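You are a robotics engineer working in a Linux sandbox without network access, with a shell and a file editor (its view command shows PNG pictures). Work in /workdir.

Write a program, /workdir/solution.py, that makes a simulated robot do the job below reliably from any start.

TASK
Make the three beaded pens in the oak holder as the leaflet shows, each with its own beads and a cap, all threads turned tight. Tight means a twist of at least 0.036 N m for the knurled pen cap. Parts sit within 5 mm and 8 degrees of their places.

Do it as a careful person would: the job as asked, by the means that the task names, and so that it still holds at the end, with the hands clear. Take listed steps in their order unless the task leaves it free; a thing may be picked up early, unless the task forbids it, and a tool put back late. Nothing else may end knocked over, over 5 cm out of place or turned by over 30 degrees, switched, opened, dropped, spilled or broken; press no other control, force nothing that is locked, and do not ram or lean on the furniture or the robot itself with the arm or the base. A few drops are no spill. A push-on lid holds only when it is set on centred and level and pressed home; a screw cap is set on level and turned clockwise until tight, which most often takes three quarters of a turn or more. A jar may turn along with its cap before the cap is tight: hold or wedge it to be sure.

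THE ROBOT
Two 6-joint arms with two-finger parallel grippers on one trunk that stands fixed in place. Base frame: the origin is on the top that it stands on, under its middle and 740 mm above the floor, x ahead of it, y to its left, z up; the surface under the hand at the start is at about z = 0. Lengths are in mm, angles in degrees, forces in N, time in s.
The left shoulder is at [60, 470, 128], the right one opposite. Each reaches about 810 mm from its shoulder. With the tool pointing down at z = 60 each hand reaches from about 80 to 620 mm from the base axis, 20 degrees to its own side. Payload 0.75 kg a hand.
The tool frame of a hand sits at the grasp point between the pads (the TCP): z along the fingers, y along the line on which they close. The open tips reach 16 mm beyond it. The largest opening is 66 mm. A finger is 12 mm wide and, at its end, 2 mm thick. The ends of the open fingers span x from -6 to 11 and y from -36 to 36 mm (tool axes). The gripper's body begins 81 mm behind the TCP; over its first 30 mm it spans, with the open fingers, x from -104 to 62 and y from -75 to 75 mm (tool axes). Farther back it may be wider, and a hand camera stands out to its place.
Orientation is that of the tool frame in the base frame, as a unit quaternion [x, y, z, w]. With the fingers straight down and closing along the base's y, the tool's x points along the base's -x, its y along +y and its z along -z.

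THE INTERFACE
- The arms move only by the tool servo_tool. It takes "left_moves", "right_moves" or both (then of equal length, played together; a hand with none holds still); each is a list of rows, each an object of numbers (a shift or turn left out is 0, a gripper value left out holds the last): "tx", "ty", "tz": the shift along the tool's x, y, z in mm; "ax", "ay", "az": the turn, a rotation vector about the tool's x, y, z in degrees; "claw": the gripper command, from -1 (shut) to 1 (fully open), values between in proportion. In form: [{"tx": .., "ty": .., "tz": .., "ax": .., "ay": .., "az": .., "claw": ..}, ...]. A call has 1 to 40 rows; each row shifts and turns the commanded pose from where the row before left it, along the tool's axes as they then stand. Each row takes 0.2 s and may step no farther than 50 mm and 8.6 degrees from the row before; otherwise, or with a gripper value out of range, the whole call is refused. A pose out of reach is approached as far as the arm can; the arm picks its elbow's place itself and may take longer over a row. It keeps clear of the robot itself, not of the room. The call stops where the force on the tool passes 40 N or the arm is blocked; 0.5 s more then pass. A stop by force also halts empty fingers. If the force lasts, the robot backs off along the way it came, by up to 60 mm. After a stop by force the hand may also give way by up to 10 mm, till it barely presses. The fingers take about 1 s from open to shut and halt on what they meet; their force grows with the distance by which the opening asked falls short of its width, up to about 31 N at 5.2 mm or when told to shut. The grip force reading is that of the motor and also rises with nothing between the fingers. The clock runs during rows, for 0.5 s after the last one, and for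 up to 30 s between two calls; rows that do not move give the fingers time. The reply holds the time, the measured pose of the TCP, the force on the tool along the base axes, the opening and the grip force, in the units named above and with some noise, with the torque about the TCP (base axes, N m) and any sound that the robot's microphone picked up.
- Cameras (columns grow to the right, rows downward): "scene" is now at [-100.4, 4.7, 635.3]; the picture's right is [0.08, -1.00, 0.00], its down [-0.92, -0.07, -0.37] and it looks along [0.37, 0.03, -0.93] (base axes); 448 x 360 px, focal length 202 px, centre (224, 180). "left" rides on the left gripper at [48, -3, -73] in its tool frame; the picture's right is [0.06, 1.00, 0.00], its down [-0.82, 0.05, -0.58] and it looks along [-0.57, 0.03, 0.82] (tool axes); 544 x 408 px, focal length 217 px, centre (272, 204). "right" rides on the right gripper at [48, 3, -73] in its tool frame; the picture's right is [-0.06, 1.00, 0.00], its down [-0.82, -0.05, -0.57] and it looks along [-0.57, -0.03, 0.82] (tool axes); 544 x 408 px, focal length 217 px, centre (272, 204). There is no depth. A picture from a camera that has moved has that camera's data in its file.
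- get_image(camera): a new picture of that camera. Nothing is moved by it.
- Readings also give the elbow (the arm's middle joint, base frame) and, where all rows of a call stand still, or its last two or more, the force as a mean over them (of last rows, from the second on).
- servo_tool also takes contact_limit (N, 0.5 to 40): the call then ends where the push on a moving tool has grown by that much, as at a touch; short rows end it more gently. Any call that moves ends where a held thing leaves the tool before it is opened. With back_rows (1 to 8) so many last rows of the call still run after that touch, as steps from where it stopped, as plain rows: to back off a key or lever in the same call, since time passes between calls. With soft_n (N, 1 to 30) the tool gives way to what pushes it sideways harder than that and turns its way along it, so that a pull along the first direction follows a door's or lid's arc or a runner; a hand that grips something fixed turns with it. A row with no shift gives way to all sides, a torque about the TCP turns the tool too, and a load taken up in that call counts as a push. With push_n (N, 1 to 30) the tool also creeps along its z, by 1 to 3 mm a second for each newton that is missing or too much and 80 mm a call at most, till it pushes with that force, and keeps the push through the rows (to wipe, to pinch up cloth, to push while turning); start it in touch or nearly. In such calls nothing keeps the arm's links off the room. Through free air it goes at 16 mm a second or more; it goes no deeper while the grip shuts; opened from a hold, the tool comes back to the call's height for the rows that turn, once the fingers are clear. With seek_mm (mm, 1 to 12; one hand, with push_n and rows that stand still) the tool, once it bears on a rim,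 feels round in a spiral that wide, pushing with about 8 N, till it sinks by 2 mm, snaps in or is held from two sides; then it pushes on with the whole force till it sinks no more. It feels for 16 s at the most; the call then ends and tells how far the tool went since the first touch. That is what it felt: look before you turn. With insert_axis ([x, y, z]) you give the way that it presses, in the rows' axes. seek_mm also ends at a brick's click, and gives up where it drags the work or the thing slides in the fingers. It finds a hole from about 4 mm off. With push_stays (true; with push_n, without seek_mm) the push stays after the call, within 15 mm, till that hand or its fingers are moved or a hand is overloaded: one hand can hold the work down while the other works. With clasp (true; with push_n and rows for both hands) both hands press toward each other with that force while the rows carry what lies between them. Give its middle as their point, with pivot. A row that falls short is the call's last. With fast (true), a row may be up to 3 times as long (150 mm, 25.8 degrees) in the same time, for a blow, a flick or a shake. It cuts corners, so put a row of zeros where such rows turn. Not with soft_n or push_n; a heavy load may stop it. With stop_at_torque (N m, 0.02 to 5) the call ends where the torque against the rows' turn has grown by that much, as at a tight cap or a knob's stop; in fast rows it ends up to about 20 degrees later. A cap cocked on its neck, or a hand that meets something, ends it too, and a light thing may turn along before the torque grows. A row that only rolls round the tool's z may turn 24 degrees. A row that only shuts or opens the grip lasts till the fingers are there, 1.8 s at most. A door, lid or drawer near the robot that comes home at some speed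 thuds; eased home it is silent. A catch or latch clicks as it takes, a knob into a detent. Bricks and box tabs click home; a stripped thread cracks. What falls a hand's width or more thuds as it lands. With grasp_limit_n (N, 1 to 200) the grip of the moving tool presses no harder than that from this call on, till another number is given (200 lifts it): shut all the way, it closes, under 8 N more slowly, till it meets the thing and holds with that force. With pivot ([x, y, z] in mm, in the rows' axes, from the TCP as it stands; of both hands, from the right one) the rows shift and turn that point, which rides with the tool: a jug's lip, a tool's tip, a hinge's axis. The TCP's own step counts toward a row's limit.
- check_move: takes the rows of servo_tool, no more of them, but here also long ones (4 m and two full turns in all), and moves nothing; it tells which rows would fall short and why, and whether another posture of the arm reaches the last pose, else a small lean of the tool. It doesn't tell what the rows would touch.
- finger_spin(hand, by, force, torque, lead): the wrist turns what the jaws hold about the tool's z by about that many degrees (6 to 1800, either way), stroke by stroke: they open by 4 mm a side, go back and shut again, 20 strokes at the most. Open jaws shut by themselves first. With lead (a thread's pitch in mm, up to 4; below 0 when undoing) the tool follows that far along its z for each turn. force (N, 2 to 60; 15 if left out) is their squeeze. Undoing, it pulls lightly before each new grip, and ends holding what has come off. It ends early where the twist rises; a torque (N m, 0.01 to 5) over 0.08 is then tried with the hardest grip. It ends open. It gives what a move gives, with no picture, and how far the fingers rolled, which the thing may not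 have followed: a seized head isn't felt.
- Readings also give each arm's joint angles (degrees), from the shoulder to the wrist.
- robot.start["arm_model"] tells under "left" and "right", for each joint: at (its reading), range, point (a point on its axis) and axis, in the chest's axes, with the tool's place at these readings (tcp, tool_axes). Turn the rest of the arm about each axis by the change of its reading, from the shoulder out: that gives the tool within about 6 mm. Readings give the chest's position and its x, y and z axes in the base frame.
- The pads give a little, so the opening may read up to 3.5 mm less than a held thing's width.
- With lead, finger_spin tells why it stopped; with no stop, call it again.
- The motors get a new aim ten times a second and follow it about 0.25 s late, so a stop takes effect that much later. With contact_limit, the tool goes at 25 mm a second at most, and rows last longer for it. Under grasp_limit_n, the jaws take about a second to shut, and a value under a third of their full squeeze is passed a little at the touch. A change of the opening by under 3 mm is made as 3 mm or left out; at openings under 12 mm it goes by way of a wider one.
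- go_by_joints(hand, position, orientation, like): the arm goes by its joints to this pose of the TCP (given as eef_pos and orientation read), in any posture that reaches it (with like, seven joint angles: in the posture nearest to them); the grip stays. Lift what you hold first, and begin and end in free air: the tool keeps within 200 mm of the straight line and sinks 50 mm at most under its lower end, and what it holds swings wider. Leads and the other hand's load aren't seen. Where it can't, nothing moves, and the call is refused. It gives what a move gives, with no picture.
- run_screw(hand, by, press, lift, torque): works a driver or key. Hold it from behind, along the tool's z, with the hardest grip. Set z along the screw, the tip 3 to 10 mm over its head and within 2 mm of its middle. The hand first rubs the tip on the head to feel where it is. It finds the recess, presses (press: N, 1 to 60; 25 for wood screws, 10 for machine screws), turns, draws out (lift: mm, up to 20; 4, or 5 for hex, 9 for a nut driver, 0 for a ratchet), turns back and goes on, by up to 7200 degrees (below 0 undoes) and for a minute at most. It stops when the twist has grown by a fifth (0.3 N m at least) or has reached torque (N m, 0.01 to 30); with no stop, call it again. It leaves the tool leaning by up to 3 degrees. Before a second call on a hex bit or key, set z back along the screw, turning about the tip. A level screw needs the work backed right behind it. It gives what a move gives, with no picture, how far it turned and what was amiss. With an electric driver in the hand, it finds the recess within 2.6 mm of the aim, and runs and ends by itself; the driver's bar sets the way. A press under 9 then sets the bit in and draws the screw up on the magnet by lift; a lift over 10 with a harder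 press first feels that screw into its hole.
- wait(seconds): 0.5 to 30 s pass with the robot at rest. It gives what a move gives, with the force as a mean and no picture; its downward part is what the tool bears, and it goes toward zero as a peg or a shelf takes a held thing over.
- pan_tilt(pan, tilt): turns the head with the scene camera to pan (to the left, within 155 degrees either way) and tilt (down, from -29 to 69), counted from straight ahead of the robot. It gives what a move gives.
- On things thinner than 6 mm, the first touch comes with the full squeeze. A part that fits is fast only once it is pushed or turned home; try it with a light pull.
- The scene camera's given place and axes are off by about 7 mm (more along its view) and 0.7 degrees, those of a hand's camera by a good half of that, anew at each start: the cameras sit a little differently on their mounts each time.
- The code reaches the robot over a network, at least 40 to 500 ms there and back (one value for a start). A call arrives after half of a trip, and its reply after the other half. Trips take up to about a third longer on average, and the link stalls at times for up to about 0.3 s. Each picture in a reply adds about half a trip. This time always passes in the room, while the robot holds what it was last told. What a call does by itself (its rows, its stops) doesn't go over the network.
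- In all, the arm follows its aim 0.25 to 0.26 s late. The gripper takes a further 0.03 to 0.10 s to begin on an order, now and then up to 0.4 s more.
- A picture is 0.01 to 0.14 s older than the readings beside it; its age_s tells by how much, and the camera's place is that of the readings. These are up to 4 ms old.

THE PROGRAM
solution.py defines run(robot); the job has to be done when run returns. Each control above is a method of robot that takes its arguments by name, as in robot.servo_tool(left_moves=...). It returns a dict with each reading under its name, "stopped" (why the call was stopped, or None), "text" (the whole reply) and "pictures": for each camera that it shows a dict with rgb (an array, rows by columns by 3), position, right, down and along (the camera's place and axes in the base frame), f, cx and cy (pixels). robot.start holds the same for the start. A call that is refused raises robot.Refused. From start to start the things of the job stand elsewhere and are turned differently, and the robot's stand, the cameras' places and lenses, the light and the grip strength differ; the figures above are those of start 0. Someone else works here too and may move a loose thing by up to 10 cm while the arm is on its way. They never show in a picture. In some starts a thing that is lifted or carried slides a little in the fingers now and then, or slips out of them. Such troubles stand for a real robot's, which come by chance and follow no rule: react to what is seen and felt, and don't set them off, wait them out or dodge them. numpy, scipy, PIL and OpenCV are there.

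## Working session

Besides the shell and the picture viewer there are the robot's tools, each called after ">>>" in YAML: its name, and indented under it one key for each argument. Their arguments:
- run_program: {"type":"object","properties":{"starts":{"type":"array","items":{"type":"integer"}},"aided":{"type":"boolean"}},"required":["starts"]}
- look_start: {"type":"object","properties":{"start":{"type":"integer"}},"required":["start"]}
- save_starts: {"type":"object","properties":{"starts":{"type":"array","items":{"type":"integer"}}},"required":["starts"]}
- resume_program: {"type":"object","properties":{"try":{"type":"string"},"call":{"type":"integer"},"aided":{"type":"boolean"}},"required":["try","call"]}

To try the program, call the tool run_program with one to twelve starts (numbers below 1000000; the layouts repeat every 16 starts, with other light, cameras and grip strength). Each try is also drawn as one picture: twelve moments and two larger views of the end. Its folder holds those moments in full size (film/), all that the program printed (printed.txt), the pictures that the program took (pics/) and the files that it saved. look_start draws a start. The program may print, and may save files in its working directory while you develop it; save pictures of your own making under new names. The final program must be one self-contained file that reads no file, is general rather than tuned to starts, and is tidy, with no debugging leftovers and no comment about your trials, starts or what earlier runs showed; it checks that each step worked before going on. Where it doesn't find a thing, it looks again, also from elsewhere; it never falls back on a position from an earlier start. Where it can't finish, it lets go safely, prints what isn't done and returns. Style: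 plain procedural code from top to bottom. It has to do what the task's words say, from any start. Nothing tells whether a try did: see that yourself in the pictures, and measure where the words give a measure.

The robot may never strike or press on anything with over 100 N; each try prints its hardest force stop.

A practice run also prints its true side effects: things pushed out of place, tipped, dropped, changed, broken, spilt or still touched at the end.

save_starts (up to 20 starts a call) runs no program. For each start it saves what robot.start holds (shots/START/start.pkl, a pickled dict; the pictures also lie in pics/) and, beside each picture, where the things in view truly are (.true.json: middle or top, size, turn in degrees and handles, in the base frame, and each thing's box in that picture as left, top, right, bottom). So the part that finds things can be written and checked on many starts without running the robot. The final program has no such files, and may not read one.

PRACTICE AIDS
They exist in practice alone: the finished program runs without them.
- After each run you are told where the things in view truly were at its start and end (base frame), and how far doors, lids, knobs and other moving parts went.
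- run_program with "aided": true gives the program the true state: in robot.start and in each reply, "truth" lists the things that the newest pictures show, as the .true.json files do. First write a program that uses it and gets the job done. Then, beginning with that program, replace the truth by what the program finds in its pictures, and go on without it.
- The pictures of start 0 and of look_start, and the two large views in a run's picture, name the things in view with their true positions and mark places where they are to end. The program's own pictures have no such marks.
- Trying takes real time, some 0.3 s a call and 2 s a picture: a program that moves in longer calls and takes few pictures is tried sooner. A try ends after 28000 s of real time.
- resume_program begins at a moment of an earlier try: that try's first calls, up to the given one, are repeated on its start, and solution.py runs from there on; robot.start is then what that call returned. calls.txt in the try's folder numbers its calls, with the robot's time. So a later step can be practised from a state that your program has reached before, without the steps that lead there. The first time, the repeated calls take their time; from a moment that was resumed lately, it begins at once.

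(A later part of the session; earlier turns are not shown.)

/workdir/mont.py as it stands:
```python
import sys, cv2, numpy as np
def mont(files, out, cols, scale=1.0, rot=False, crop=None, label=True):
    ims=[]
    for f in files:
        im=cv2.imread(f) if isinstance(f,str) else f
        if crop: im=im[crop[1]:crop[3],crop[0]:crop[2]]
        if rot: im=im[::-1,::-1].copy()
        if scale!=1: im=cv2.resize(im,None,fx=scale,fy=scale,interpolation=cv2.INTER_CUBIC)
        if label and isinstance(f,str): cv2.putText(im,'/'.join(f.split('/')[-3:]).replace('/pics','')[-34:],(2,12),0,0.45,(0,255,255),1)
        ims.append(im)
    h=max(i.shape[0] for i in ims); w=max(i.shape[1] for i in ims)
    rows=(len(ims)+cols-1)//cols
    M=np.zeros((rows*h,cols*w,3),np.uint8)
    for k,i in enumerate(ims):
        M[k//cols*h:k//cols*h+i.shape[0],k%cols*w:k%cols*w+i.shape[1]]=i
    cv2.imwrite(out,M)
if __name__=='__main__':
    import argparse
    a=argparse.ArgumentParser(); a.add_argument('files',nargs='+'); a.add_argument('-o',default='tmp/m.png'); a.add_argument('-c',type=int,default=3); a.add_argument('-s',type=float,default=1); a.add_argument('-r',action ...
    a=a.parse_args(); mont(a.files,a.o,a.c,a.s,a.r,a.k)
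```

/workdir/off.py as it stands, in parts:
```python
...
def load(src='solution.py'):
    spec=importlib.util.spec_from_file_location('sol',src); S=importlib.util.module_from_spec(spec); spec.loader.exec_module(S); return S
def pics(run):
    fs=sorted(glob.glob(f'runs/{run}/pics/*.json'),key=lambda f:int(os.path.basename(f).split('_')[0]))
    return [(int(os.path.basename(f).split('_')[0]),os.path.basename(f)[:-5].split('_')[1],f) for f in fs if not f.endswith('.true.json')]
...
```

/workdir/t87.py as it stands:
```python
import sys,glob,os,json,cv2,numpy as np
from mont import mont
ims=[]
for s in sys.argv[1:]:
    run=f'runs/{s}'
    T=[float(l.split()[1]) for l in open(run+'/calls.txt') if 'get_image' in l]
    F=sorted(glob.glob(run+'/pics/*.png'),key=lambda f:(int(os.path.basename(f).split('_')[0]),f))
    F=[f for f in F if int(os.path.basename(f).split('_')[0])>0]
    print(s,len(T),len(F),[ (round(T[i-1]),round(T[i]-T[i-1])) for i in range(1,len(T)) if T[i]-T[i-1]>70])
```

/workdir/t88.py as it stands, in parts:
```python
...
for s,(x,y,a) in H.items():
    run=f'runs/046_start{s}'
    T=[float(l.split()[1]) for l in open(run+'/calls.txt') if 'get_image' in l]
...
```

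View /workdir/runs/049_start101/film.png

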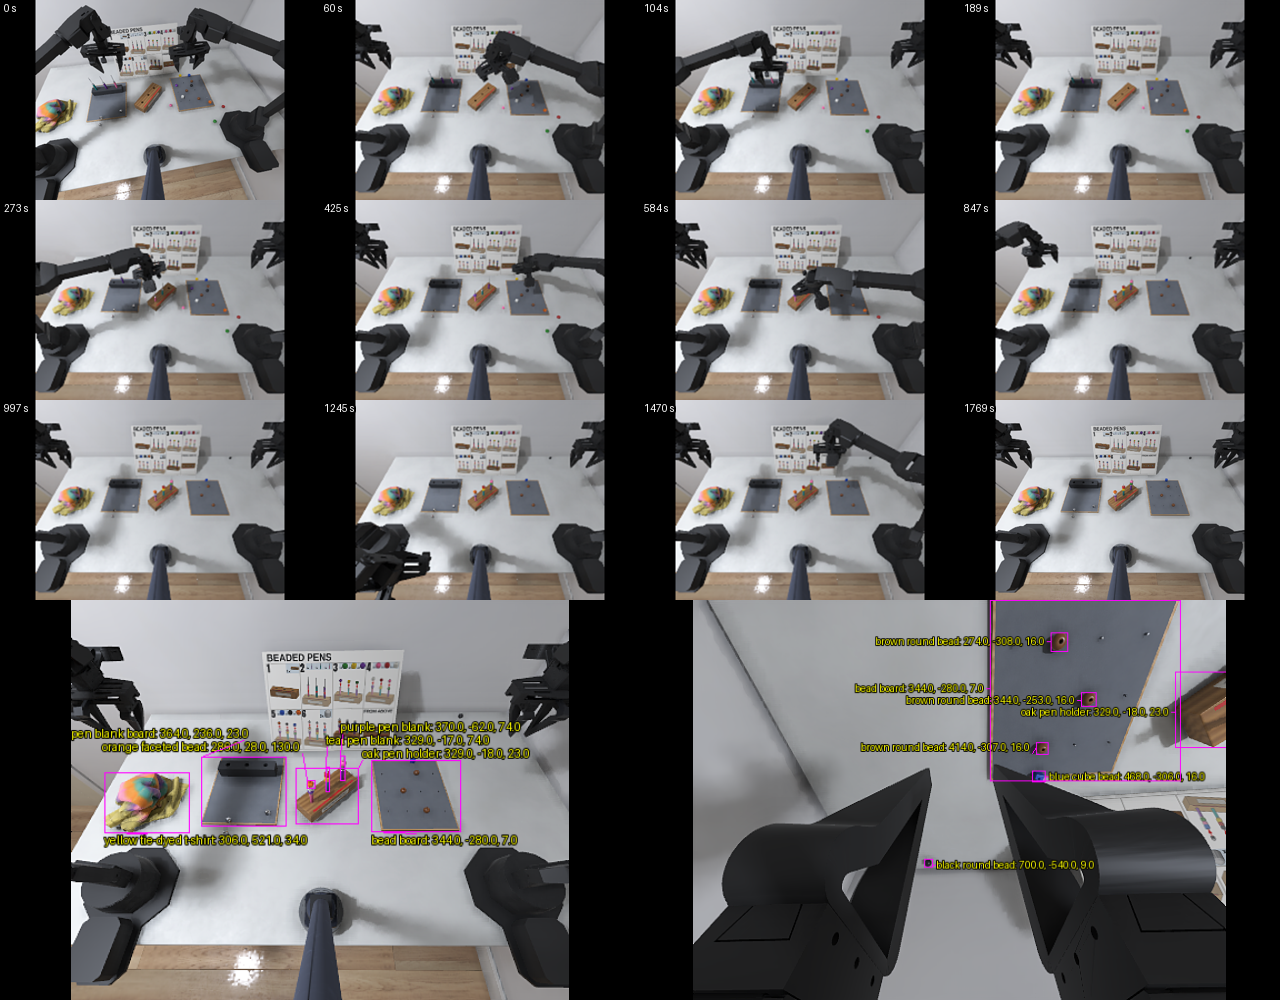

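```bash
cd /workdir && sed -n 1180,1762p solution.py
```

```text
def grasp(hand, centre, axes, shape, height):
    """Come down from just above a thing, shut the fingers on it and lift it by a height."""
    goal = viewpoint(hand, centre, axes, HELD)
    try:
        arrive(hand, goal, viewpoint(hand, centre + 20 * UP, axes, HELD) - goal, 1)
        set_jaws(hand, 0)
        check_grip(hand, shape)
    except Trouble:
        let_go(hand, height)
        raise
    STATE[hand].update(up=pose(hand)[1].T @ UP, origin=(centre, axes, height))
    rise(hand, height)
    check_grip(hand, shape)


def let_go(hand, height):
    """Open the fingers and go up."""
    set_jaws(hand, 32)
    STATE[hand].update(load=np.zeros((0, 3)), origin=None)
    rise(hand, height)


def put_down(hand, centre, axes, height):
    """Lower the held thing from a height to a place, and let go of it."""
    above, goal = (viewpoint(hand, centre + gap * UP, axes, HELD) for gap in (height, 1))
    travel(hand, above)
    arrive(hand, goal, above - goal, 3)
    let_go(hand, height)


def put_back(hand):
    """Put what a hand holds back where it was taken, and leave the hand open."""
    if STATE[hand]['origin'] and opening(hand) > 5:
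        carefully(rise, hand, 30)
        carefully(put_down, hand, *STATE[hand]['origin'])
    if STATE[hand]['origin'] or opening(hand) < 25:
        let_go(hand, 30)


def lying_hole(hand, part, views):
    """The direction of the hole of a bead that shows none from above, from pictures taken aslant."""
    shape, first = SHAPES[part['kind']], heading(part['axes'][:, 1])
    spot, ends = spot_at(-25, 28), ENDS
    if shape != 'round':
        ends = np.array([level(first + yaw) for yaw in ((0, 90) if shape == 'cube' else range(0, 180, 5))])
    for facing in (first, first + 90):
        options = [(abs(wrap(2 * (yaw - facing))) / 6 + abs(lean + 25) / 2, grip_axes(yaw, lean))
                   for yaw in YAWS for lean in (-25, -15, -5)]
        axes = carefully(choose, hand, part['centre'], [spot], options, 66)
        if axes is not None:
            views = views + [look_at(hand, part['centre'], axes, spot, 66)]
    part = fit_part(views, part['kind'], part['centre'], 2, part['centre'][2] + np.arange(-4, 5, 2))
    return part, *find_hole(views[-2:], part['centre'], ends)


def examine(hand, kind, near):
    """A close look at what may be a part: its pose with the direction that is to point up, or None."""
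    choices = [[spot_at(LEAN, height, side) for side in (-apart, apart, 0)]
               for height, apart in ((32, 30), (32, 12), (75, 12))]
    options = [(abs(lean - LEAN), grip_axes(yaw, lean)) for yaw in YAWS for lean in (LEAN, 38, 10, -10)]
    views, heights = look_around(hand, near, choices, options, 66), near[2] + np.array([-4, 0, 4])
    part = fit_cap(views, near, heights) if kind == 'cap' else fit_part(views, kind, near, 9, heights)
    up, contrast = find_hole(views, part['centre'], ENDS[ENDS[:, 2] > .5])
    if not fits(part):
        return None
    if kind in LOOK_ALIKE and fit_part(views, LOOK_ALIKE[kind], near, 9, heights)['score'] > part['score'] + .05:
        return None
    turns = [part['axes']]
    if kind == 'cap':
        up = part['axes'][:, 2]
    elif contrast > .3 and up[2] > (.94 if SHAPES[kind] == 'round' else .8):
        up, turns = UP, upright(kind)
    elif contrast < .3:
        part, up, contrast = lying_hole(hand, part, views)
        turns = [part['axes']]
        if contrast < .15 and kind not in HUES and part['clear'] < .8:
            return None
    height, name = floor(part['centre'])
    return dict(fit_part(views, kind, part['centre'], 2, [height + 8], turns), up=up, floor=name, view=views[-1],
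                sure=kind == 'cap' or contrast > .15)


def crowding(part, yaw):
    """How much of the ground that the fingers sweep is taken by a board's pins."""
    swept = grid(np.arange(-7, 8), np.r_[-19:-11, 12:20], [-5]) @ rot_z(yaw).T + part['centre']
    pins = ramp(cv2.morphologyEx(part['view']['image'].max(2), cv2.MORPH_TOPHAT, np.ones((7, 7))), .1, .25)
    return min(sample(pins, project(part['view'], swept)).mean() * 100, 8)


def pinches(part, yaw):
    """Whether the fingers would clamp a pin against a bead, and so lift the board with it."""
    return part['kind'] != 'cap' and pin_gaps(part['centre'] + grid([0], [-10, 10], [0]) @ rot_z(yaw).T).min() < 6


def grip_yaws(part):
    """The yaws of the hand with which the fingers get a good hold of a part."""
    shape, first = SHAPES[part['kind']], heading(part['axes'][:, 1])
    if shape in ('faceted', 'cap') and part['up'][2] < .5:
        return heading(part['up']) + np.arange(0, 360, 90 if shape == 'faceted' else 180)
    return first + np.arange(0, 360, dict(cube=90, faceted=60).get(shape, 10))


def pick(hand, part, grips, rough=False):
    """Take a part with the best of some (drawback, yaw, lean) grips, and return that grip. A rough one needs less room."""
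    centre, grips = part['centre'], [grip for grip in grips if not pinches(part, grip[1])]
    unnote_parts(centre, 14)
    tried = np.array(failures(centre))
    options = [(drawback + crowding(part, yaw) + 8 * (np.abs(wrap(2 * (yaw - tried))) < 40).sum(), grip_axes(yaw, lean))
               for drawback, yaw, lean in grips]
    oversize = [name for name in STATE['blocks'] if 'clutter' in name or 'shoulder' in name]
    axes = choose(hand, centre, [HELD, HELD + [-8, 0, 25]], options, 32, [part['floor']] + oversize * rough)
    grip = next(grip for grip, option in zip(grips, options) if option[1] is axes)
    STATE['failed'].append((centre, grip[1]))
    view = look_at(hand, centre, axes, spot_at(grip[2], 25), 32)
    again = fit_part([view], part['kind'], centre, 3, [centre[2]], [part['axes']])
    if again['colour'] < .5:
        raise Trouble('the %s part is no longer there' % part['kind'])
    grasp(hand, again['centre'], axes, 'rough' if rough else SHAPES[part['kind']], 30)
    STATE['failed'] = [(place, yaw) for place, yaw in STATE['failed'] if norm(place - centre) > 20]
    STATE[hand]['load'] = HELD + CORNERS['cube']
    return grip


def set_aside(hand, lean):
    """Put the held part down on the felt, where there is room all round. Returns that place."""
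    place = free_place(hand)
    put_down(hand, place, choose(hand, place, [HELD, spot_at(lean, 30)], any_yaw(lean), 32, BOARDS), 30)
    return place


def stand_up(hand, part):
    """Take a lying part across its axis, and put it down with the hand tipped over. Returns its new place."""
    up = part['up']
    tilt = np.degrees(np.arccos(up[2]))
    swings = {heading(-up): tilt, heading(up): 180 - tilt if tilt > 80 and part['kind'] != 'cap' else -tilt}
    after = {(yaw, lean): np.clip(lean - swing, -44, 38)
             for yaw, swing in swings.items() for lean in (38, 29, 10, -10, -30, -42)}
    rest = {(yaw, lean): abs(lean - after[yaw, lean] - swings[yaw]) for yaw, lean in after}
    _, yaw, lean = pick(hand, part, [(rest[grip] / 3 + abs(grip[1] - LEAN) / 10, *grip) for grip in rest if rest[grip] < 18])
    return set_aside(hand, after[yaw, lean])


def move_aside(hand, part):
    """Bring a part, in whatever grip there is room for, to where the hand has more room. Returns its new place."""
    good = grip_yaws(part)
    grips = [(np.abs(wrap(yaw - good)).min() / 3 + abs(lean - 10) / 10, yaw, lean)
             for yaw in good[0] + np.arange(0, 360, 7.5) for lean in (38, 29, 10, -10, -30)]
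    return set_aside(hand, pick(hand, part, grips, rough=True)[2])


def take_upright(hand, part, lean):
    """Take a part if it stands and there is room for that. Else put it so that it can be taken. Returns its last place."""
    if part['sure'] and len(failures(part['centre'])) < 2:
        try:
            if part['up'][2] < .99:
                return stand_up(hand, part)
            pick(hand, part, [(0, yaw, lean) for yaw in grip_yaws(part)])
            return part['centre']
        except NoWay:
            if STATE[hand]['origin']:
                raise
    return move_aside(hand, part)


def fetch(kind, target):
    """Take a bead or cap upright, in a grip with which it can be brought to a target. Returns the hand."""
    while STATE['parts'][kind]:
        near = STATE['parts'][kind].pop(0)
        hand = use(nearer(near))
        for _ in range(8):
            part = carefully(examine, hand, kind, near)
            if part is None:
                break
            place = carefully(take_upright, hand, part, least_lean(hand, target, (LEAN, 36, 42)))
            if place is None:
                put_back(hand)
            elif STATE[hand]['origin']:
                return hand
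            else:
                near = place
    raise Trouble('no %s part was found' % kind)


# ---------------------------------------------------------------- the pens

ROD_SHOWS = .95  # the least score of a rod that is really there


def rod_spots(lean):
    """Three spots of the tool's frame at which the camera sees a rod's tip past the fingers, from directions that cross."""
    eye = grip_axes(0, lean) @ (MOUNT['left'][0] - HELD)
    ahead = max(eye[0], -eye[0] / 2)  # from behind the fingers, the camera has to look farther out to see the beads too
    return [spot_at(lean, 24, 42 * level(way)[1], ahead + 42 * level(way)[0]) for way in (-55, 0, 55)]


def rod_views(hand, tip, axes, lean, width=None):
    """Three pictures of a rod's tip."""
    return [look_at(hand, tip, axes, spot, width) for spot in rod_spots(lean)]


def find_rod(views, near, span, bare=20):
    """The place of a rod's tip near a given one, and how well it shows: as a bright disc, with two edges below it."""
    layers = [np.dstack([changes(view['image'], .7), cv2.GaussianBlur(np.log(view['image'].min(2) + .2), (0, 0), .7)])
              for view in views]
    ring, shaft = rings([(1, 0)], 12), -np.linspace(.2, 1, 9)[:, None] * bare * UP
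    for step, count, heights in ((.4, span / .4, [-3, -1.5, 0, 1]), (.1, 4, [-.8, -.4, 0, .4, .8])):
        steps = np.arange(-count, count + .1) * step
        tips = near + grid(steps, steps, heights)
        scores = np.zeros((3, len(tips)))
        for view, layer in zip(views, layers):
            def around(offsets):
                return sample(layer, project(view, tips)[:, None] + project(view, near + offsets) - project(view, near))

            def strength(offsets, normals):
                return outline_shows(around(offsets), unit(project(view, near + normals) - project(view, near)))

            across = unit(np.cross(UP, near - view['place']))
            scores[0] += np.sqrt(strength(shaft + 1.5 * across, across) * strength(shaft - 1.5 * across, across)).mean(1)
            scores[1] += strength(1.6 * ring, ring).mean(1)
            scores[2] += np.tanh(around(1.1 * ring)[..., 3].mean(1) - around(2.4 * ring)[..., 3].mean(1))
        best = scores.sum(0).argmax()
        near = tips[best]
    return near, scores[:, best].sum() / len(views)


def fetch_pen(colour):
    """Draw a pen out of its block. Returns the hand and its lean."""
    name = colour + ' pen'
    while STATE['pens'][colour]:
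        near = STATE['pens'][colour].pop(0)
        hand = use(nearer(near))
        lean = least_lean(hand, socket(colour) + 170 * UP, (12, 20, 29))
        spots = [HELD] + [spot + spot_at(lean, PEN_HALF) - HELD for spot in rod_spots(lean)]
        axes = choose(hand, near + PEN_GRIP * UP, spots, any_yaw(lean), 32, [name])
        views = rod_views(hand, near + (PEN_GRIP + PEN_HALF) * UP, axes, lean, 32)
        tip, score = find_rod(views, near + (PEN_GRIP + PEN_HALF) * UP, 7)
        centre = tip - PEN_HALF * UP
        if score > ROD_SHOWS and barrel_shows(views, colour, centre[None] - 22 * UP)[0] > .3:
            travel(hand, viewpoint(hand, centre, axes, spot_at(lean, 88)), 32)
            del STATE['blocks'][name]
            drive(hand, straight(hand, read_joints(hand), viewpoint(hand, centre, axes, spot_at(lean, 20)), 20))
            grasp(hand, centre, axes, 'pen', 60)
            STATE[hand]['load'] = HELD + np.linspace(-PEN_HALF, 30, 6)[:, None] * STATE[hand]['up']
            return hand, lean
    raise Trouble('the %s pen was not found' % colour)


def insert_pen(colour):
    """Bring a pen into its hole of the holder."""
    hand, lean = fetch_pen(colour)
    find_holder(hand)
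    lowest = (HOLDER_TOP + PEN_HALF - 24) * UP
    spots = [HELD, spot_at(lean, 50), spot_at(lean, 80)]
    STATE[hand]['load'], load = np.zeros((0, 3)), STATE[hand]['load']
    axes = choose(hand, socket(colour) + lowest, spots, any_yaw(lean), 32)
    STATE[hand]['load'] = load
    travel(hand, viewpoint(hand, socket(colour) + lowest, axes, spots[1]))
    check_grip(hand, 'pen')
    start, goal = (viewpoint(hand, socket(colour) + lowest, axes, spot_at(lean, height)) for height in (46, 32))
    arrive(hand, goal, start - goal, 1)
    for height in (9, 0):
        goal = viewpoint(hand, socket(colour) + lowest, axes, spot_at(lean, height))
        drive(hand, straight(hand, read_joints(hand), goal, 6))
        if pose(hand)[0][2] > true_pose(hand, goal)[0][2] + 10:
            raise Trouble('the %s pen does not go into its hole' % colour)
    let_go(hand, 80)


def inspect(colour, hand=None):
    """Pictures of the top of a pen in the holder, by a given hand or else by the one at work."""
    hand, tip = hand or use(STATE['busy'] or nearer(socket(colour))), socket(colour) + ROD_TIP * UP
    return rod_views(hand, tip, choose(hand, tip, rod_spots(LEAN), any_yaw(LEAN), 32), LEAN, 32)


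def pen_is_in(colour):
    """Look whether a pen stands in its hole of the holder."""
    _, score = find_rod(inspect(colour), socket(colour) + ROD_TIP * UP, 7)
    if score < ROD_SHOWS:
        return False
    STATE['done'][colour] = []
    note_holder(STATE['holder'])
    return True


# ---------------------------------------------------------------- threading

RUN_UP = np.array([1.5, -2, -1.5, 1.5, 1.5, 1.5])
HOVER = 7  # how far over a rod's tip a part is lined up


def in_hand(kind, views, lean):
    """The centre of the held part in the tool's frame. It lies midway between the fingers, and is sought along them."""
    corners = CORNERS[SHAPES[kind]] @ rot_z(90) @ grip_axes(0, lean)
    centres = HELD + np.arange(-7, 7.1, .1)[:, None] * grip_axes(0, lean)[0]
    scores = np.zeros(len(centres))
    for view in map(in_tool, views):
        image, (rim, normals) = view['image'], silhouette(view, corners, HELD)
        like = 2 * ramp(np.ptp(image, axis=2) / (image.max(2) + .2), .3, .15) if kind == 'cap' else likeness(image, kind)
        middles = project(view, centres)[:, None]
        values = sample(np.dstack([changes(image, .9), view['free']]), middles + rim)
        shows = outline_shows(values, normals) + sample(like, middles + .8 * rim) - sample(like, middles + 1.2 * rim)
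        scores += (shows * values[..., 3]).sum(1) / np.maximum(values[..., 3].sum(1), 20)
    return centres[scores.argmax()]


def roll_in_hand(views, centre, lean):
    """The roll of the hand that sets the hole of a round bead upright. The fingers may turn such a bead as they shut."""
    tensor, found = np.mean([changes(view['image'], .7) for view in views], 0), []
    for roll, ahead in grid(np.arange(-42, 43, 2), np.linspace(-1.2, 1.2, 5)):
        rim = project(in_tool(views[0]), centre + (rings([(2.5, 7.6)], 16) + [ahead, 0, 0]) @ grip_axes(0, lean, roll))
        found.append((outline_shows(sample(tensor, rim), unit(rim - rim.mean(0))).mean(), roll))
    return max(found)[1]


def on_rod(views, colour, kind, layer):
    """The pose that fits a part best at a layer on the rod of a pen."""
    centre = socket(colour) + (COLLAR + 9 + 16 * layer) * UP
    return fit_part(views, kind, centre, 4, [centre[2]], upright(kind))


def rod_tip(views, colour):
    """The place of the tip of a pen in the holder, or None. The top bead, if there is one, tells closely where to look."""
    beads = STATE['done'][colour]
    if not beads:
        tip, score = find_rod(views, socket(colour) + ROD_TIP * UP, 5)
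        return tip if score > ROD_SHOWS else None
    bead = on_rod(views, colour, beads[-1], len(beads) - 1)
    span, bare = (1.6, 20) if len(beads) < len(DESIGN[colour]) else (.8, 4)
    tip, score = find_rod(views, np.r_[bead['centre'][:2], ROD_TIP], span, bare)
    return tip if fits(bead) else None


def dip(hand, goal, depth):
    """Come precisely to joint angles, then go down by the shoulder alone, in short steps, by a depth or till it stalls."""
    eased = arrive(hand, goal, RUN_UP, .4, 4) + FRICTION * np.sign(RUN_UP) * [.7, 0, .7, .7, .7, .7]
    top = true_pose(hand, goal)[0]
    lever = norm((top - SHOULDER[hand])[:2])
    for asked in np.arange(8, depth + 12, 4):
        follow(hand, [eased + [0, np.degrees((asked - back) / lever), 0, 0, 0, 0] for back in (4, 2, 0)])
        sunk = top[2] - pose(hand)[0][2]
        if sunk > depth or asked - sunk > 6:
            break


def look_across(hand, target):
    """A picture of a place over the holder from the side, from as near as there is room."""
    along = {yaw: abs(level(yaw - STATE['holder'][2])[0]) for yaw in YAWS}
    options = [(12 * along[yaw] + abs(lean + 60) / 5, grip_axes(yaw, lean))
               for yaw in YAWS for lean in (-30, -45, -60, -72) if along[yaw] < .92]
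    return look_around(hand, target, grid([15], [0], [110, 160, 210])[:, None], options, 32, least=8)


def beads_stay(hand, colour):
    """Look with the other hand whether the bottom bead of a pen is at its usual height."""
    other = HANDS[hand == 'left']
    note_hand(hand, read_joints(hand))
    try:
        views = look_across(other, socket(colour) + (COLLAR + 17) * UP)
    finally:
        carefully(park, other)
        unnote_hand()
    low, high = (on_rod(views, colour, DESIGN[colour][0], layer)['colour'] for layer in (0, 1))
    return low > max(high, .5)


def cap_is_caught(hand, colour):
    """A cap goes on by only 3 mm, but then carries its pen. Lift it by a bead's height to see that, and set it down again."""
    seat = read_joints(hand)
    rise(hand, 18)
    if carefully(beads_stay, hand, colour):
        return False
    drive(hand, straight(hand, read_joints(hand), seat, 5))
    return True


def bring_onto_rod(hand, kind, colour):
    """Bring the held part onto the rod of a pen."""
    up = STATE[hand]['up']
    lean, roll = heading([-up[2], up[0]]), 0
    for attempt in range(7):
        tip, spots = socket(colour) + ROD_TIP * UP, [spot_at(lean, -5), spot_at(lean, 30, 0, -10)] + rod_spots(lean)
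        axes = choose(hand, tip, spots, any_yaw(lean, roll), 32, [colour + ' pen'])
        views = rod_views(hand, tip, axes, lean)
        check_grip(hand, SHAPES[kind])
        tip, centre = rod_tip(views, colour), in_hand(kind, views, lean)
        needed = roll_in_hand(views, centre, lean) if SHAPES[kind] == 'round' else 0
        if tip is None:
            find_holder(hand)
        if tip is None or abs(needed - roll) > 7:
            roll = needed
            continue
        aside = 1.2 * level(137 * attempt) * (attempt > 1)  # later tries feel round the place
        dip(hand, viewpoint(hand, tip + aside + (HOVER + 8) * UP, axes, centre), HOVER + 9)
        place, axes = pose(hand)
        if cap_is_caught(hand, colour) if kind == 'cap' else (place + axes @ HELD)[2] < ROD_TIP + 3.5:
            return
        rise(hand, ROD_TIP + 32 - pose(hand)[0][2])
    raise Trouble('the %s part does not go onto the rod' % kind)


def put_on(colour, kind):
    """Put a bead or a cap on the rod of a pen."""
    hand = fetch(kind, socket(colour) + 165 * UP)
    bring_onto_rod(hand, kind, colour)
    let_go(hand, 28)


def is_on(colour, kind):
    """Look whether a bead is the top one on the rod of a pen."""
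    part = on_rod(inspect(colour), colour, kind, len(STATE['done'][colour]))
    if fits(part):
        STATE['done'][colour].append(kind)
    return fits(part)


# ---------------------------------------------------------------- tightening the caps

CAP_HEIGHT, BARREL_HEIGHT = 147, 67  # where the two hands take hold of a pen in the holder
CAP_GRIP = np.array([2., 0, 11.5])  # where the middle of a cap is turned, in the tool's frame
DOME = rings([(2, 0), (3.5, 0), (5, 0)], 12)  # points that lie well within a cap's outline
THREAD = 1300  # degrees that the hand turns at least, for a little over three turns of thread


def plan_hold(hand, colour):
    """Joint angles on the way on which a hand reaches for a pen's barrel from the side, with its camera low."""
    barrel, spots = socket(colour) + BARREL_HEIGHT * UP, [HELD + [0, 0, back] for back in (50, 30, 12, 0)]
    options = [(abs(lean + 67) / 4, grip_axes(yaw, lean)) for yaw in YAWS for lean in (-60, -67, -74)]
    axes = choose(hand, barrel, spots, options, 32, [colour + ' pen'])
    return [viewpoint(hand, barrel, axes, spot) for spot in spots]


def plan_stroke(hand, colour):
    """The score and the hand's axes of the longest and most upright clockwise stroke about a cap, up to 100 degrees."""
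    plans = []
    for lean in (0, 8, -8, 15, -15, 22, -22, 29, -29):
        turns = [grip_axes(-yaw, lean) for yaw in YAWS]
        postures = [viewpoint(hand, socket(colour) + CAP_HEIGHT * UP, axes, CAP_GRIP) for axes in turns]
        slack = np.array([min(leeway(q), clearances(hand, [q], 32, [colour + ' pen']).min() - 3) for q in postures])
        for first, count in grid(range(len(YAWS)), range(5, 12)).astype(int):
            stroke = np.arange(first, first + count) % len(YAWS)
            if slack[stroke].min() > 4:
                plans.append((5 * count - abs(lean) + 2 * min(slack[stroke].min(), 18), [turns[k] for k in stroke]))
    if not plans:
        raise NoWay('the %s hand has no room to turn the cap of the %s pen' % (hand, colour))
    return max(plans, key=lambda plan: plan[0])


def plan_hands(colour):
    """Which hand turns a cap and by what stroke, and which holds the pen and by what way."""
    plans = []
    for hand, other in (HANDS, HANDS[::-1]):
        try:
            way = plan_hold(other, colour)
            note_hand(other, way[-1])
            plans.append((*plan_stroke(hand, colour), hand, other, way))
        except NoWay:
            continue
        finally:
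            unnote_hand()
    if not plans:
        raise NoWay('the two hands have no room at the %s pen' % colour)
    return max(plans, key=lambda plan: plan[0])[1:]


def cap_in(views, colour):
    """The middle of the cap on a pen, or None. Where its outline is faint, its grey dome still hides the top bead."""
    cap = on_rod(views, colour, 'cap', len(DESIGN[colour]))
    grey = np.mean([sample(likeness(view['image'], 'cap'), project(view, cap['centre'] + DOME)) for view in views])
    return np.r_[cap['centre'][:2], CAP_HEIGHT] if cap['clear'] + 3 * grey > 3.33 else None


def has_cap(colour):
    """Look whether a pen in the holder has a cap on."""
    return cap_in(inspect(colour), colour) is not None


def is_tight(colour):
    """Whether a cap has had all its turns, the last strokes with clearly more twist than the first, or twice as many."""
    angles, twists = np.reshape(STATE['strokes'][colour], (-1, 2)).T
    if angles.sum() < THREAD:
        return False
    return np.median(twists[-3:]) > np.median(twists[angles.cumsum() < 900]) + .06 or angles.sum() >= 2 * THREAD


def turn_cap(hand, stroke, other, colour):
    """Turn a cap stroke by stroke till it is tight. From then on the pen slips round in the other hand."""
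    cap, angle = cap_in(inspect(colour, hand), colour), 10 * (len(stroke) - 1)
    if cap is None:
        raise Trouble('the cap of the %s pen is not there' % colour)
    way = [viewpoint(hand, cap, axes, CAP_GRIP) for axes in stroke]
    above = viewpoint(hand, cap + 14 * UP, stroke[0], CAP_GRIP)
    travel(hand, viewpoint(hand, cap + 25 * UP, stroke[0], CAP_GRIP), 32)
    for _ in range(0, THREAD + 700, angle):
        if is_tight(colour):
            return
        arrive(hand, way[0], above - way[0], 1.2)
        set_jaws(hand, 0)
        check_grip(hand, 'cap')
        check_grip(other, 'pen')
        place, axes = pose(hand)
        press = 3.5 * UP * (len(STATE['strokes'][colour]) < 2)  # till its thread bites, a cap lifts off at a touch
        drive(hand, [viewpoint(hand, cap - press, later, (cap - place) @ axes * [1, 0, 1]) for later in stroke])
        STATE['strokes'][colour].append((angle, STATE['reply'][hand + '_torque'][2]))
        set_jaws(hand, 32)
        drive(hand, way[-2::-1])


def tighten(colour):
    """Hold a pen's barrel with one hand, and turn its cap tight with the other."""
    find_holder(use(STATE['busy'] or nearer(socket(colour))))
    stroke, hand, other, way = plan_hands(colour)
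    travel(use(other), way[0], 32)
    try:
        drive(other, way[1:3])
        arrive(other, way[-1], way[2] - way[-1], .8)
        set_jaws(other, 0)
        check_grip(other, 'pen')
        note_hand(other, way[-1])
        turn_cap(hand, stroke, other, colour)
    finally:
        carefully(let_go, hand, 30)
        carefully(park, hand)
        unnote_hand()
        carefully(set_jaws, other, 32)
        carefully(drive, other, way[2::-1])


def close_pen(colour):
    """Put a cap on a pen unless it has one, and turn it tight."""
    if not has_cap(colour):
        STATE['strokes'][colour] = []
        put_on(colour, 'cap')
        if not has_cap(colour):
            raise Trouble('the cap did not stay on the %s pen' % colour)
    tighten(colour)


def is_closed(colour):
    """Look whether a pen has its cap, and tell whether that has been turned tight."""
    return has_cap(colour) and is_tight(colour)


# ---------------------------------------------------------------- the job

def free_hands():
    """Have both hands put back whatever they still hold."""
    for hand in HANDS:
        carefully(put_back, hand)


def persist(act, check, *names):
    """Do a step until a look shows that it has worked, with a new and wider survey of the table after each failure."""
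    for attempt in range(6):
        if attempt:
            carefully(survey, np.r_[OUTLOOKS, REAR_OUTLOOKS])
        carefully(act, *names)
        free_hands()
        if carefully(check, *names):
            return
    raise Trouble('six tries have failed')


def run(robot):
    """Do the leaflet's steps in their order. Where one cannot be done, let go and say what is left."""
    steps = [('%s pen into the holder' % colour, insert_pen, pen_is_in, colour) for colour in DESIGN]
    steps += [('%s bead onto the %s pen' % (beads[layer], colour), put_on, is_on, colour, beads[layer])
              for layer in range(3) for colour, beads in DESIGN.items()]
    steps += [('cap tight on the %s pen' % colour, close_pen, is_closed, colour) for colour in DESIGN]
    try:
        begin(robot)
        calibrate()
        survey(OUTLOOKS)
        while steps:
            persist(*steps[0][1:])
            steps.pop(0)
    except Trouble as trouble:
        print('Stopped: %s. Not done: %s.' % (trouble, '; '.join(step[0] for step in steps)))
        free_hands()
    else:
        print('All three pens are beaded, and their caps are tight.')
    for hand in HANDS:
        carefully(park, hand)
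```

```bash
cd /workdir && sed -e 's/^H=.*/H={135:(314,-66,-158),97:(346,14,54),99:(321,45,170),104:(285,48,-174),108:(328,53,-23),112:(284,-17,-175),114:(273,-34,179),117:(333,-12,-41),122:(258,94,-138),123:(300,73,-57),125:(383,60,-37)}/' -e 's/046_start/049_start/' t88.py > t89.py && python t89.py && cp tmp/m.png tmp/m049.png; python t87.py runs/049_start* 2>&1 | tail -40; head -3 runs/049_start101/calls.txt | cut -c1-250; ls runs/049_start101; ls runs/049_start101/pics | wc -l
```

```text
Traceback (most recent call last):
  File "/workdir/t87.py", line 6, in <module>
    T=[float(l.split()[1]) for l in open(run+'/calls.txt') if 'get_image' in l]
                                    ~~~~^^^^^^^^^^^^^^^^^^
FileNotFoundError: [Errno 2] No such file or directory: 'runs/runs/049_start101/calls.txt'
1 0.9 s go_by_joints
2 1.9 s go_by_joints
3 5.3 s servo_tool
calls.txt
film
film.png
pics
printed.txt
solution.py
610
```

View /workdir/tmp/m049.png

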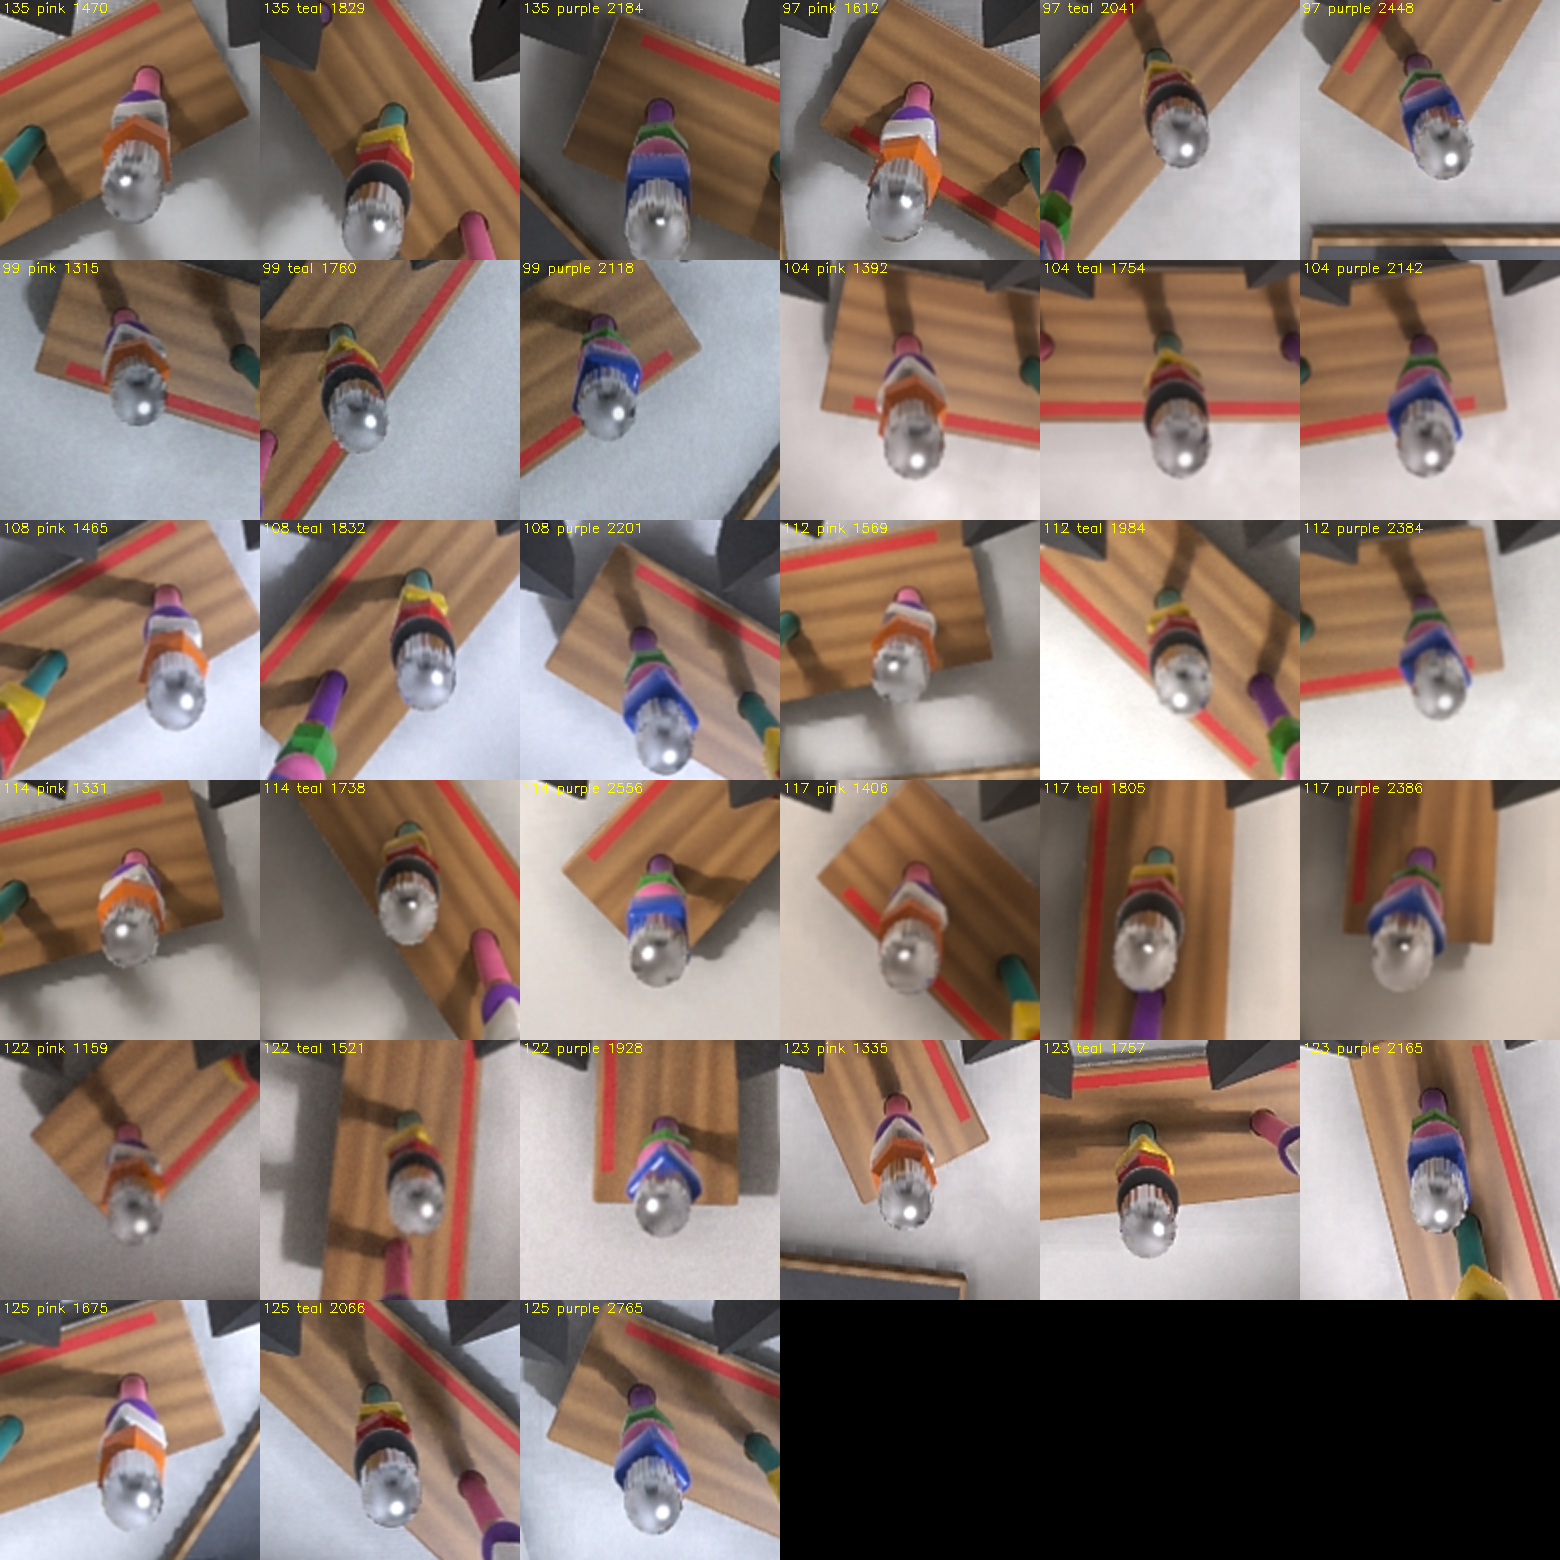

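```bash
cd /workdir && cat t87.py; python t87.py $(ls runs | grep ^049) 2>&1 | tail -14; cat off.py | head -40; awk '$2>640 && $2<830' runs/049_start101/calls.txt | cut -c1-120 | paste - - - | head -80
```

```text
import sys,glob,os,json,cv2,numpy as np
from mont import mont
ims=[]
for s in sys.argv[1:]:
    run=f'runs/{s}'
    T=[float(l.split()[1]) for l in open(run+'/calls.txt') if 'get_image' in l]
    F=sorted(glob.glob(run+'/pics/*.png'),key=lambda f:(int(os.path.basename(f).split('_')[0]),f))
    F=[f for f in F if int(os.path.basename(f).split('_')[0])>0]
    print(s,len(T),len(F),[ (round(T[i-1]),round(T[i]-T[i-1])) for i in range(1,len(T)) if T[i]-T[i-1]>70])
049_start101 302 302 []
049_start104 229 229 [(1131, 259), (1500, 252), (1897, 244)]
049_start108 248 248 [(1225, 238), (1585, 245), (1953, 246)]
049_start112 256 256 [(1278, 289), (1697, 285), (2114, 268)]
049_start114 275 275 [(1015, 315), (1446, 292), (2100, 104), (2375, 179)]
049_start117 256 256 [(1063, 342), (1553, 251), (2130, 255)]
049_start122 216 216 [(933, 225), (1292, 228), (1655, 271)]
049_start123 214 214 [(1080, 253), (1484, 271), (1905, 257)]
049_start125 287 287 [(1430, 243), (1797, 267), (2213, 160), (2561, 202)]
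049_start135 252 252 [(1229, 240), (1592, 235), (1941, 242)]
049_start97 275 275 [(1344, 267), (1781, 258), (2177, 270)]
049_start99 231 231 [(1059, 254), (1525, 233), (1883, 234)]
"""Offline replay of pictures of a final (log-less) run."""
import glob, json, importlib.util, pickle, os, numpy as np, cv2
from PIL import Image
def load(src='solution.py'):
    spec=importlib.util.spec_from_file_location('sol',src); S=importlib.util.module_from_spec(spec); spec.loader.exec_module(S); return S
def pics(run):
    fs=sorted(glob.glob(f'runs/{run}/pics/*.json'),key=lambda f:int(os.path.basename(f).split('_')[0]))
    return [(int(os.path.basename(f).split('_')[0]),os.path.basename(f)[:-5].split('_')[1],f) for f in fs if not f.endswith('.true.json')]
def raw(S,f,cam,opening):
    p=json.load(open(f)); p['rgb']=np.array(Image.open(f[:-5]+'.png').convert('RGB'))
    axes=S.Rotation.from_matrix(np.transpose([p['right'],p['down'],p['along']])).as_matrix()
    v=dict(image=p['rgb'].astype(np.float32),place=np.array(p['position'],float),axes=axes,focus=p['f'],centre=np.array([p['cx'],p['cy']])-.5)
    if cam!='scene':
        ta=axes@S.MOUNT[cam][1].T
        v.update(hand=cam,opening=opening,reading=(v['place']-ta@S.MOUNT[cam][0],ta))
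    return v
def calib(S,run,holder):
    S.STATE.update(blocks={},parts={},failed=[],done={},strokes={},busy=None,chance=np.random.default_rng(0))
    for h in S.HANDS: S.STATE[h]=dict(zero=np.zeros(6),shift=np.zeros(3),load=np.zeros((0,3)),origin=None)
    c=f'tmp/cal_{run}.pkl'
    if os.path.exists(c):
        st=pickle.load(open(c,'rb')); S.STATE.update(st); return
    P=[p for p in pics(run) if p[0]>0 and p[1]!='scene'][:18]
    hd,rest,count=S.adjust([raw(S,f,cam,66) for n,cam,f in P],np.array(holder,float))
    print('calib',hd.round(1),round(rest,2),round(count))
    S.note_holder(hd)
    pickle.dump({k:S.STATE[k] for k in ('left','right','holder')},open(c,'wb'))
def view(S,run,n,opening=32):
    _,cam,f=next(p for p in pics(run) if p[0]==n)
    v=S.placed(raw(S,f,cam,opening))
    return dict(v,image=v['image']/S.STATE[cam]['white'],free=S.unhidden(v))
363 640.2 s servo_tool	364 642.1 s servo_tool	365 643.4 s servo_tool
366 644.7 s servo_tool	367 645.9 s servo_tool	368 647.2 s servo_tool
369 648.6 s servo_tool	370 649.9 s servo_tool	371 650.8 s go_by_joints
372 652.4 s servo_tool	373 652.6 s get_image	374 653.9 s servo_tool
375 654.1 s get_image	376 655.9 s servo_tool	377 656.1 s get_image
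378 657.1 s go_by_joints	379 662.0 s servo_tool	380 662.1 s get_image
381 663.7 s servo_tool	382 663.9 s get_image	383 665.2 s servo_tool
384 665.4 s get_image	385 668.5 s servo_tool	386 668.7 s get_image
387 670.7 s servo_tool	388 672.1 s servo_tool	389 673.4 s servo_tool
390 675.5 s servo_tool	391 675.6 s get_image	392 677.0 s servo_tool
393 677.3 s get_image	394 679.6 s servo_tool	395 679.8 s get_image
396 682.2 s servo_tool	397 684.1 s servo_tool	398 686.0 s servo_tool
399 687.9 s servo_tool	400 689.1 s servo_tool	401 690.4 s servo_tool
402 691.7 s servo_tool	403 693.2 s servo_tool	404 694.4 s servo_tool
405 695.4 s go_by_joints	406 696.7 s servo_tool	407 696.9 s get_image
408 698.2 s servo_tool	409 698.4 s get_image	410 699.7 s servo_tool
411 699.9 s get_image	412 700.9 s go_by_joints	413 706.3 s servo_tool
414 706.4 s get_image	415 708.0 s servo_tool	416 708.1 s get_image
417 709.5 s servo_tool	418 709.6 s get_image	419 711.4 s servo_tool
420 711.6 s get_image	421 713.5 s servo_tool	422 715.0 s servo_tool
423 716.3 s servo_tool	424 725.0 s servo_tool	425 727.7 s servo_tool
426 727.8 s get_image	427 729.5 s servo_tool	428 729.7 s get_image
429 732.0 s servo_tool	430 732.2 s get_image	431 734.6 s servo_tool
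432 736.5 s servo_tool	433 738.3 s servo_tool	434 740.2 s servo_tool
435 741.5 s servo_tool	436 742.7 s servo_tool	437 744.0 s servo_tool
438 745.4 s servo_tool	439 746.7 s servo_tool	440 747.5 s go_by_joints
441 748.8 s servo_tool	442 748.9 s get_image	443 750.3 s servo_tool
444 750.4 s get_image	445 751.8 s servo_tool	446 752.0 s get_image
447 753.0 s go_by_joints	448 759.8 s servo_tool	449 760.0 s get_image
450 761.9 s servo_tool	451 762.0 s get_image	452 763.4 s servo_tool
453 763.5 s get_image	454 765.8 s servo_tool	455 766.0 s get_image
456 767.9 s servo_tool	457 769.4 s servo_tool	458 770.9 s servo_tool
459 776.6 s servo_tool	460 776.8 s get_image	461 778.5 s servo_tool
462 778.7 s get_image	463 781.1 s servo_tool	464 781.2 s get_image
465 783.7 s servo_tool	466 785.6 s servo_tool	467 787.5 s servo_tool
468 789.4 s servo_tool	469 791.3 s servo_tool	470 793.2 s servo_tool
471 795.1 s servo_tool	472 797.1 s servo_tool	473 799.0 s servo_tool
474 800.9 s servo_tool	475 802.2 s servo_tool	476 803.5 s servo_tool
477 804.5 s servo_tool	478 805.8 s servo_tool	479 806.6 s go_by_joints
480 806.8 s get_image	481 808.3 s servo_tool	482 809.2 s go_by_joints
483 809.4 s get_image	484 810.9 s servo_tool	485 811.8 s go_by_joints
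486 813.3 s servo_tool	487 814.5 s servo_tool	488 815.4 s go_by_joints
489 816.7 s servo_tool	490 816.8 s get_image	491 818.6 s servo_tool
492 818.7 s get_image	493 820.1 s servo_tool	494 820.2 s get_image
495 828.0 s servo_tool	496 828.9 s go_by_joints	
```

```bash
cd /workdir && cat > t90.py <<'E'
import sys,cv2,json,numpy as np
from off import pics
from mont import mont
run=sys.argv[1]; a,b=map(int,sys.argv[2:4])
ims=[]
for n,cam,f in pics(run):
    if a<=n<=b:
        im=cv2.imread(f[:-5]+'.png'); c=json.load(open(f))
        im=im[20:330,110:434].copy()
        cv2.putText(im,f'{n} {cam} {np.round(c["position"])}',(2,12),0,.42,(0,255,255)); ims.append(im)
mont(ims,'tmp/m.png',5)
print(len(ims))
E
ls runs/049_start101/pics | sort -n | sed -n 250,330p | tr '\n' ' '
```

```text
453_right.png 455_right.json 455_right.png 458_right.json 458_right.png 460_right.json 460_right.png 462_right.json 462_right.png 464_right.json 464_right.png 471_right.json 471_right.png 473_right.json 473_right.png 475_right.json 475_right.png 487_right.json 487_right.png 489_right.json 489_right.png 491_right.json 491_right.png 494_right.json 494_right.png 496_right.json 496_right.png 499_right.json 499_right.png 501_right.json 501_right.png 506_right.json 506_right.png 508_right.json 508_right.png 510_right.json 510_right.png 527_right.json 527_right.png 530_right.json 530_right.png 537_right.json 537_right.png 539_right.json 539_right.png 541_right.json 541_right.png 545_left.json 545_left.png 547_left.json 547_left.png 549_left.json 549_left.png 551_left.json 551_left.png 554_left.json 554_left.png 556_left.json 556_left.png 558_left.json 558_left.png 560_left.json 560_left.png 562_left.json 562_left.png 564_left.json 564_left.png 568_right.json 568_right.png 570_right.json 570_right.png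 572_right.json 572_right.png 575_right.json 575_right.png 577_right.json 577_right.png 579_right.json 579_right.png 581_right.json 581_right.png 
```

```bash
cd /workdir && cat > t90.py <<'E'
import sys,cv2,json,numpy as np
from off import pics
from mont import mont
run=sys.argv[1]; a,b=map(float,sys.argv[2:4])
C=[l.split() for l in open(f'runs/{run}/calls.txt') if 'get_image' in l]
P=[p for p in pics(run) if p[0]>0]
ims=[]
for l,(n,cam,f) in zip(C,P):
    if a<=float(l[1])<=b:
        im=cv2.imread(f[:-5]+'.png'); c=json.load(open(f))
        im=im[20:330,110:434].copy()
        cv2.putText(im,f'c{l[0]} {l[1]}s p{n} {cam[0]} {np.round(c["position"])}',(2,12),0,.42,(0,255,255)); ims.append(im)
mont(ims,'tmp/m.png',5)
print(len(ims))
E
python t90.py 049_start101 755 825
```

```text
12
```

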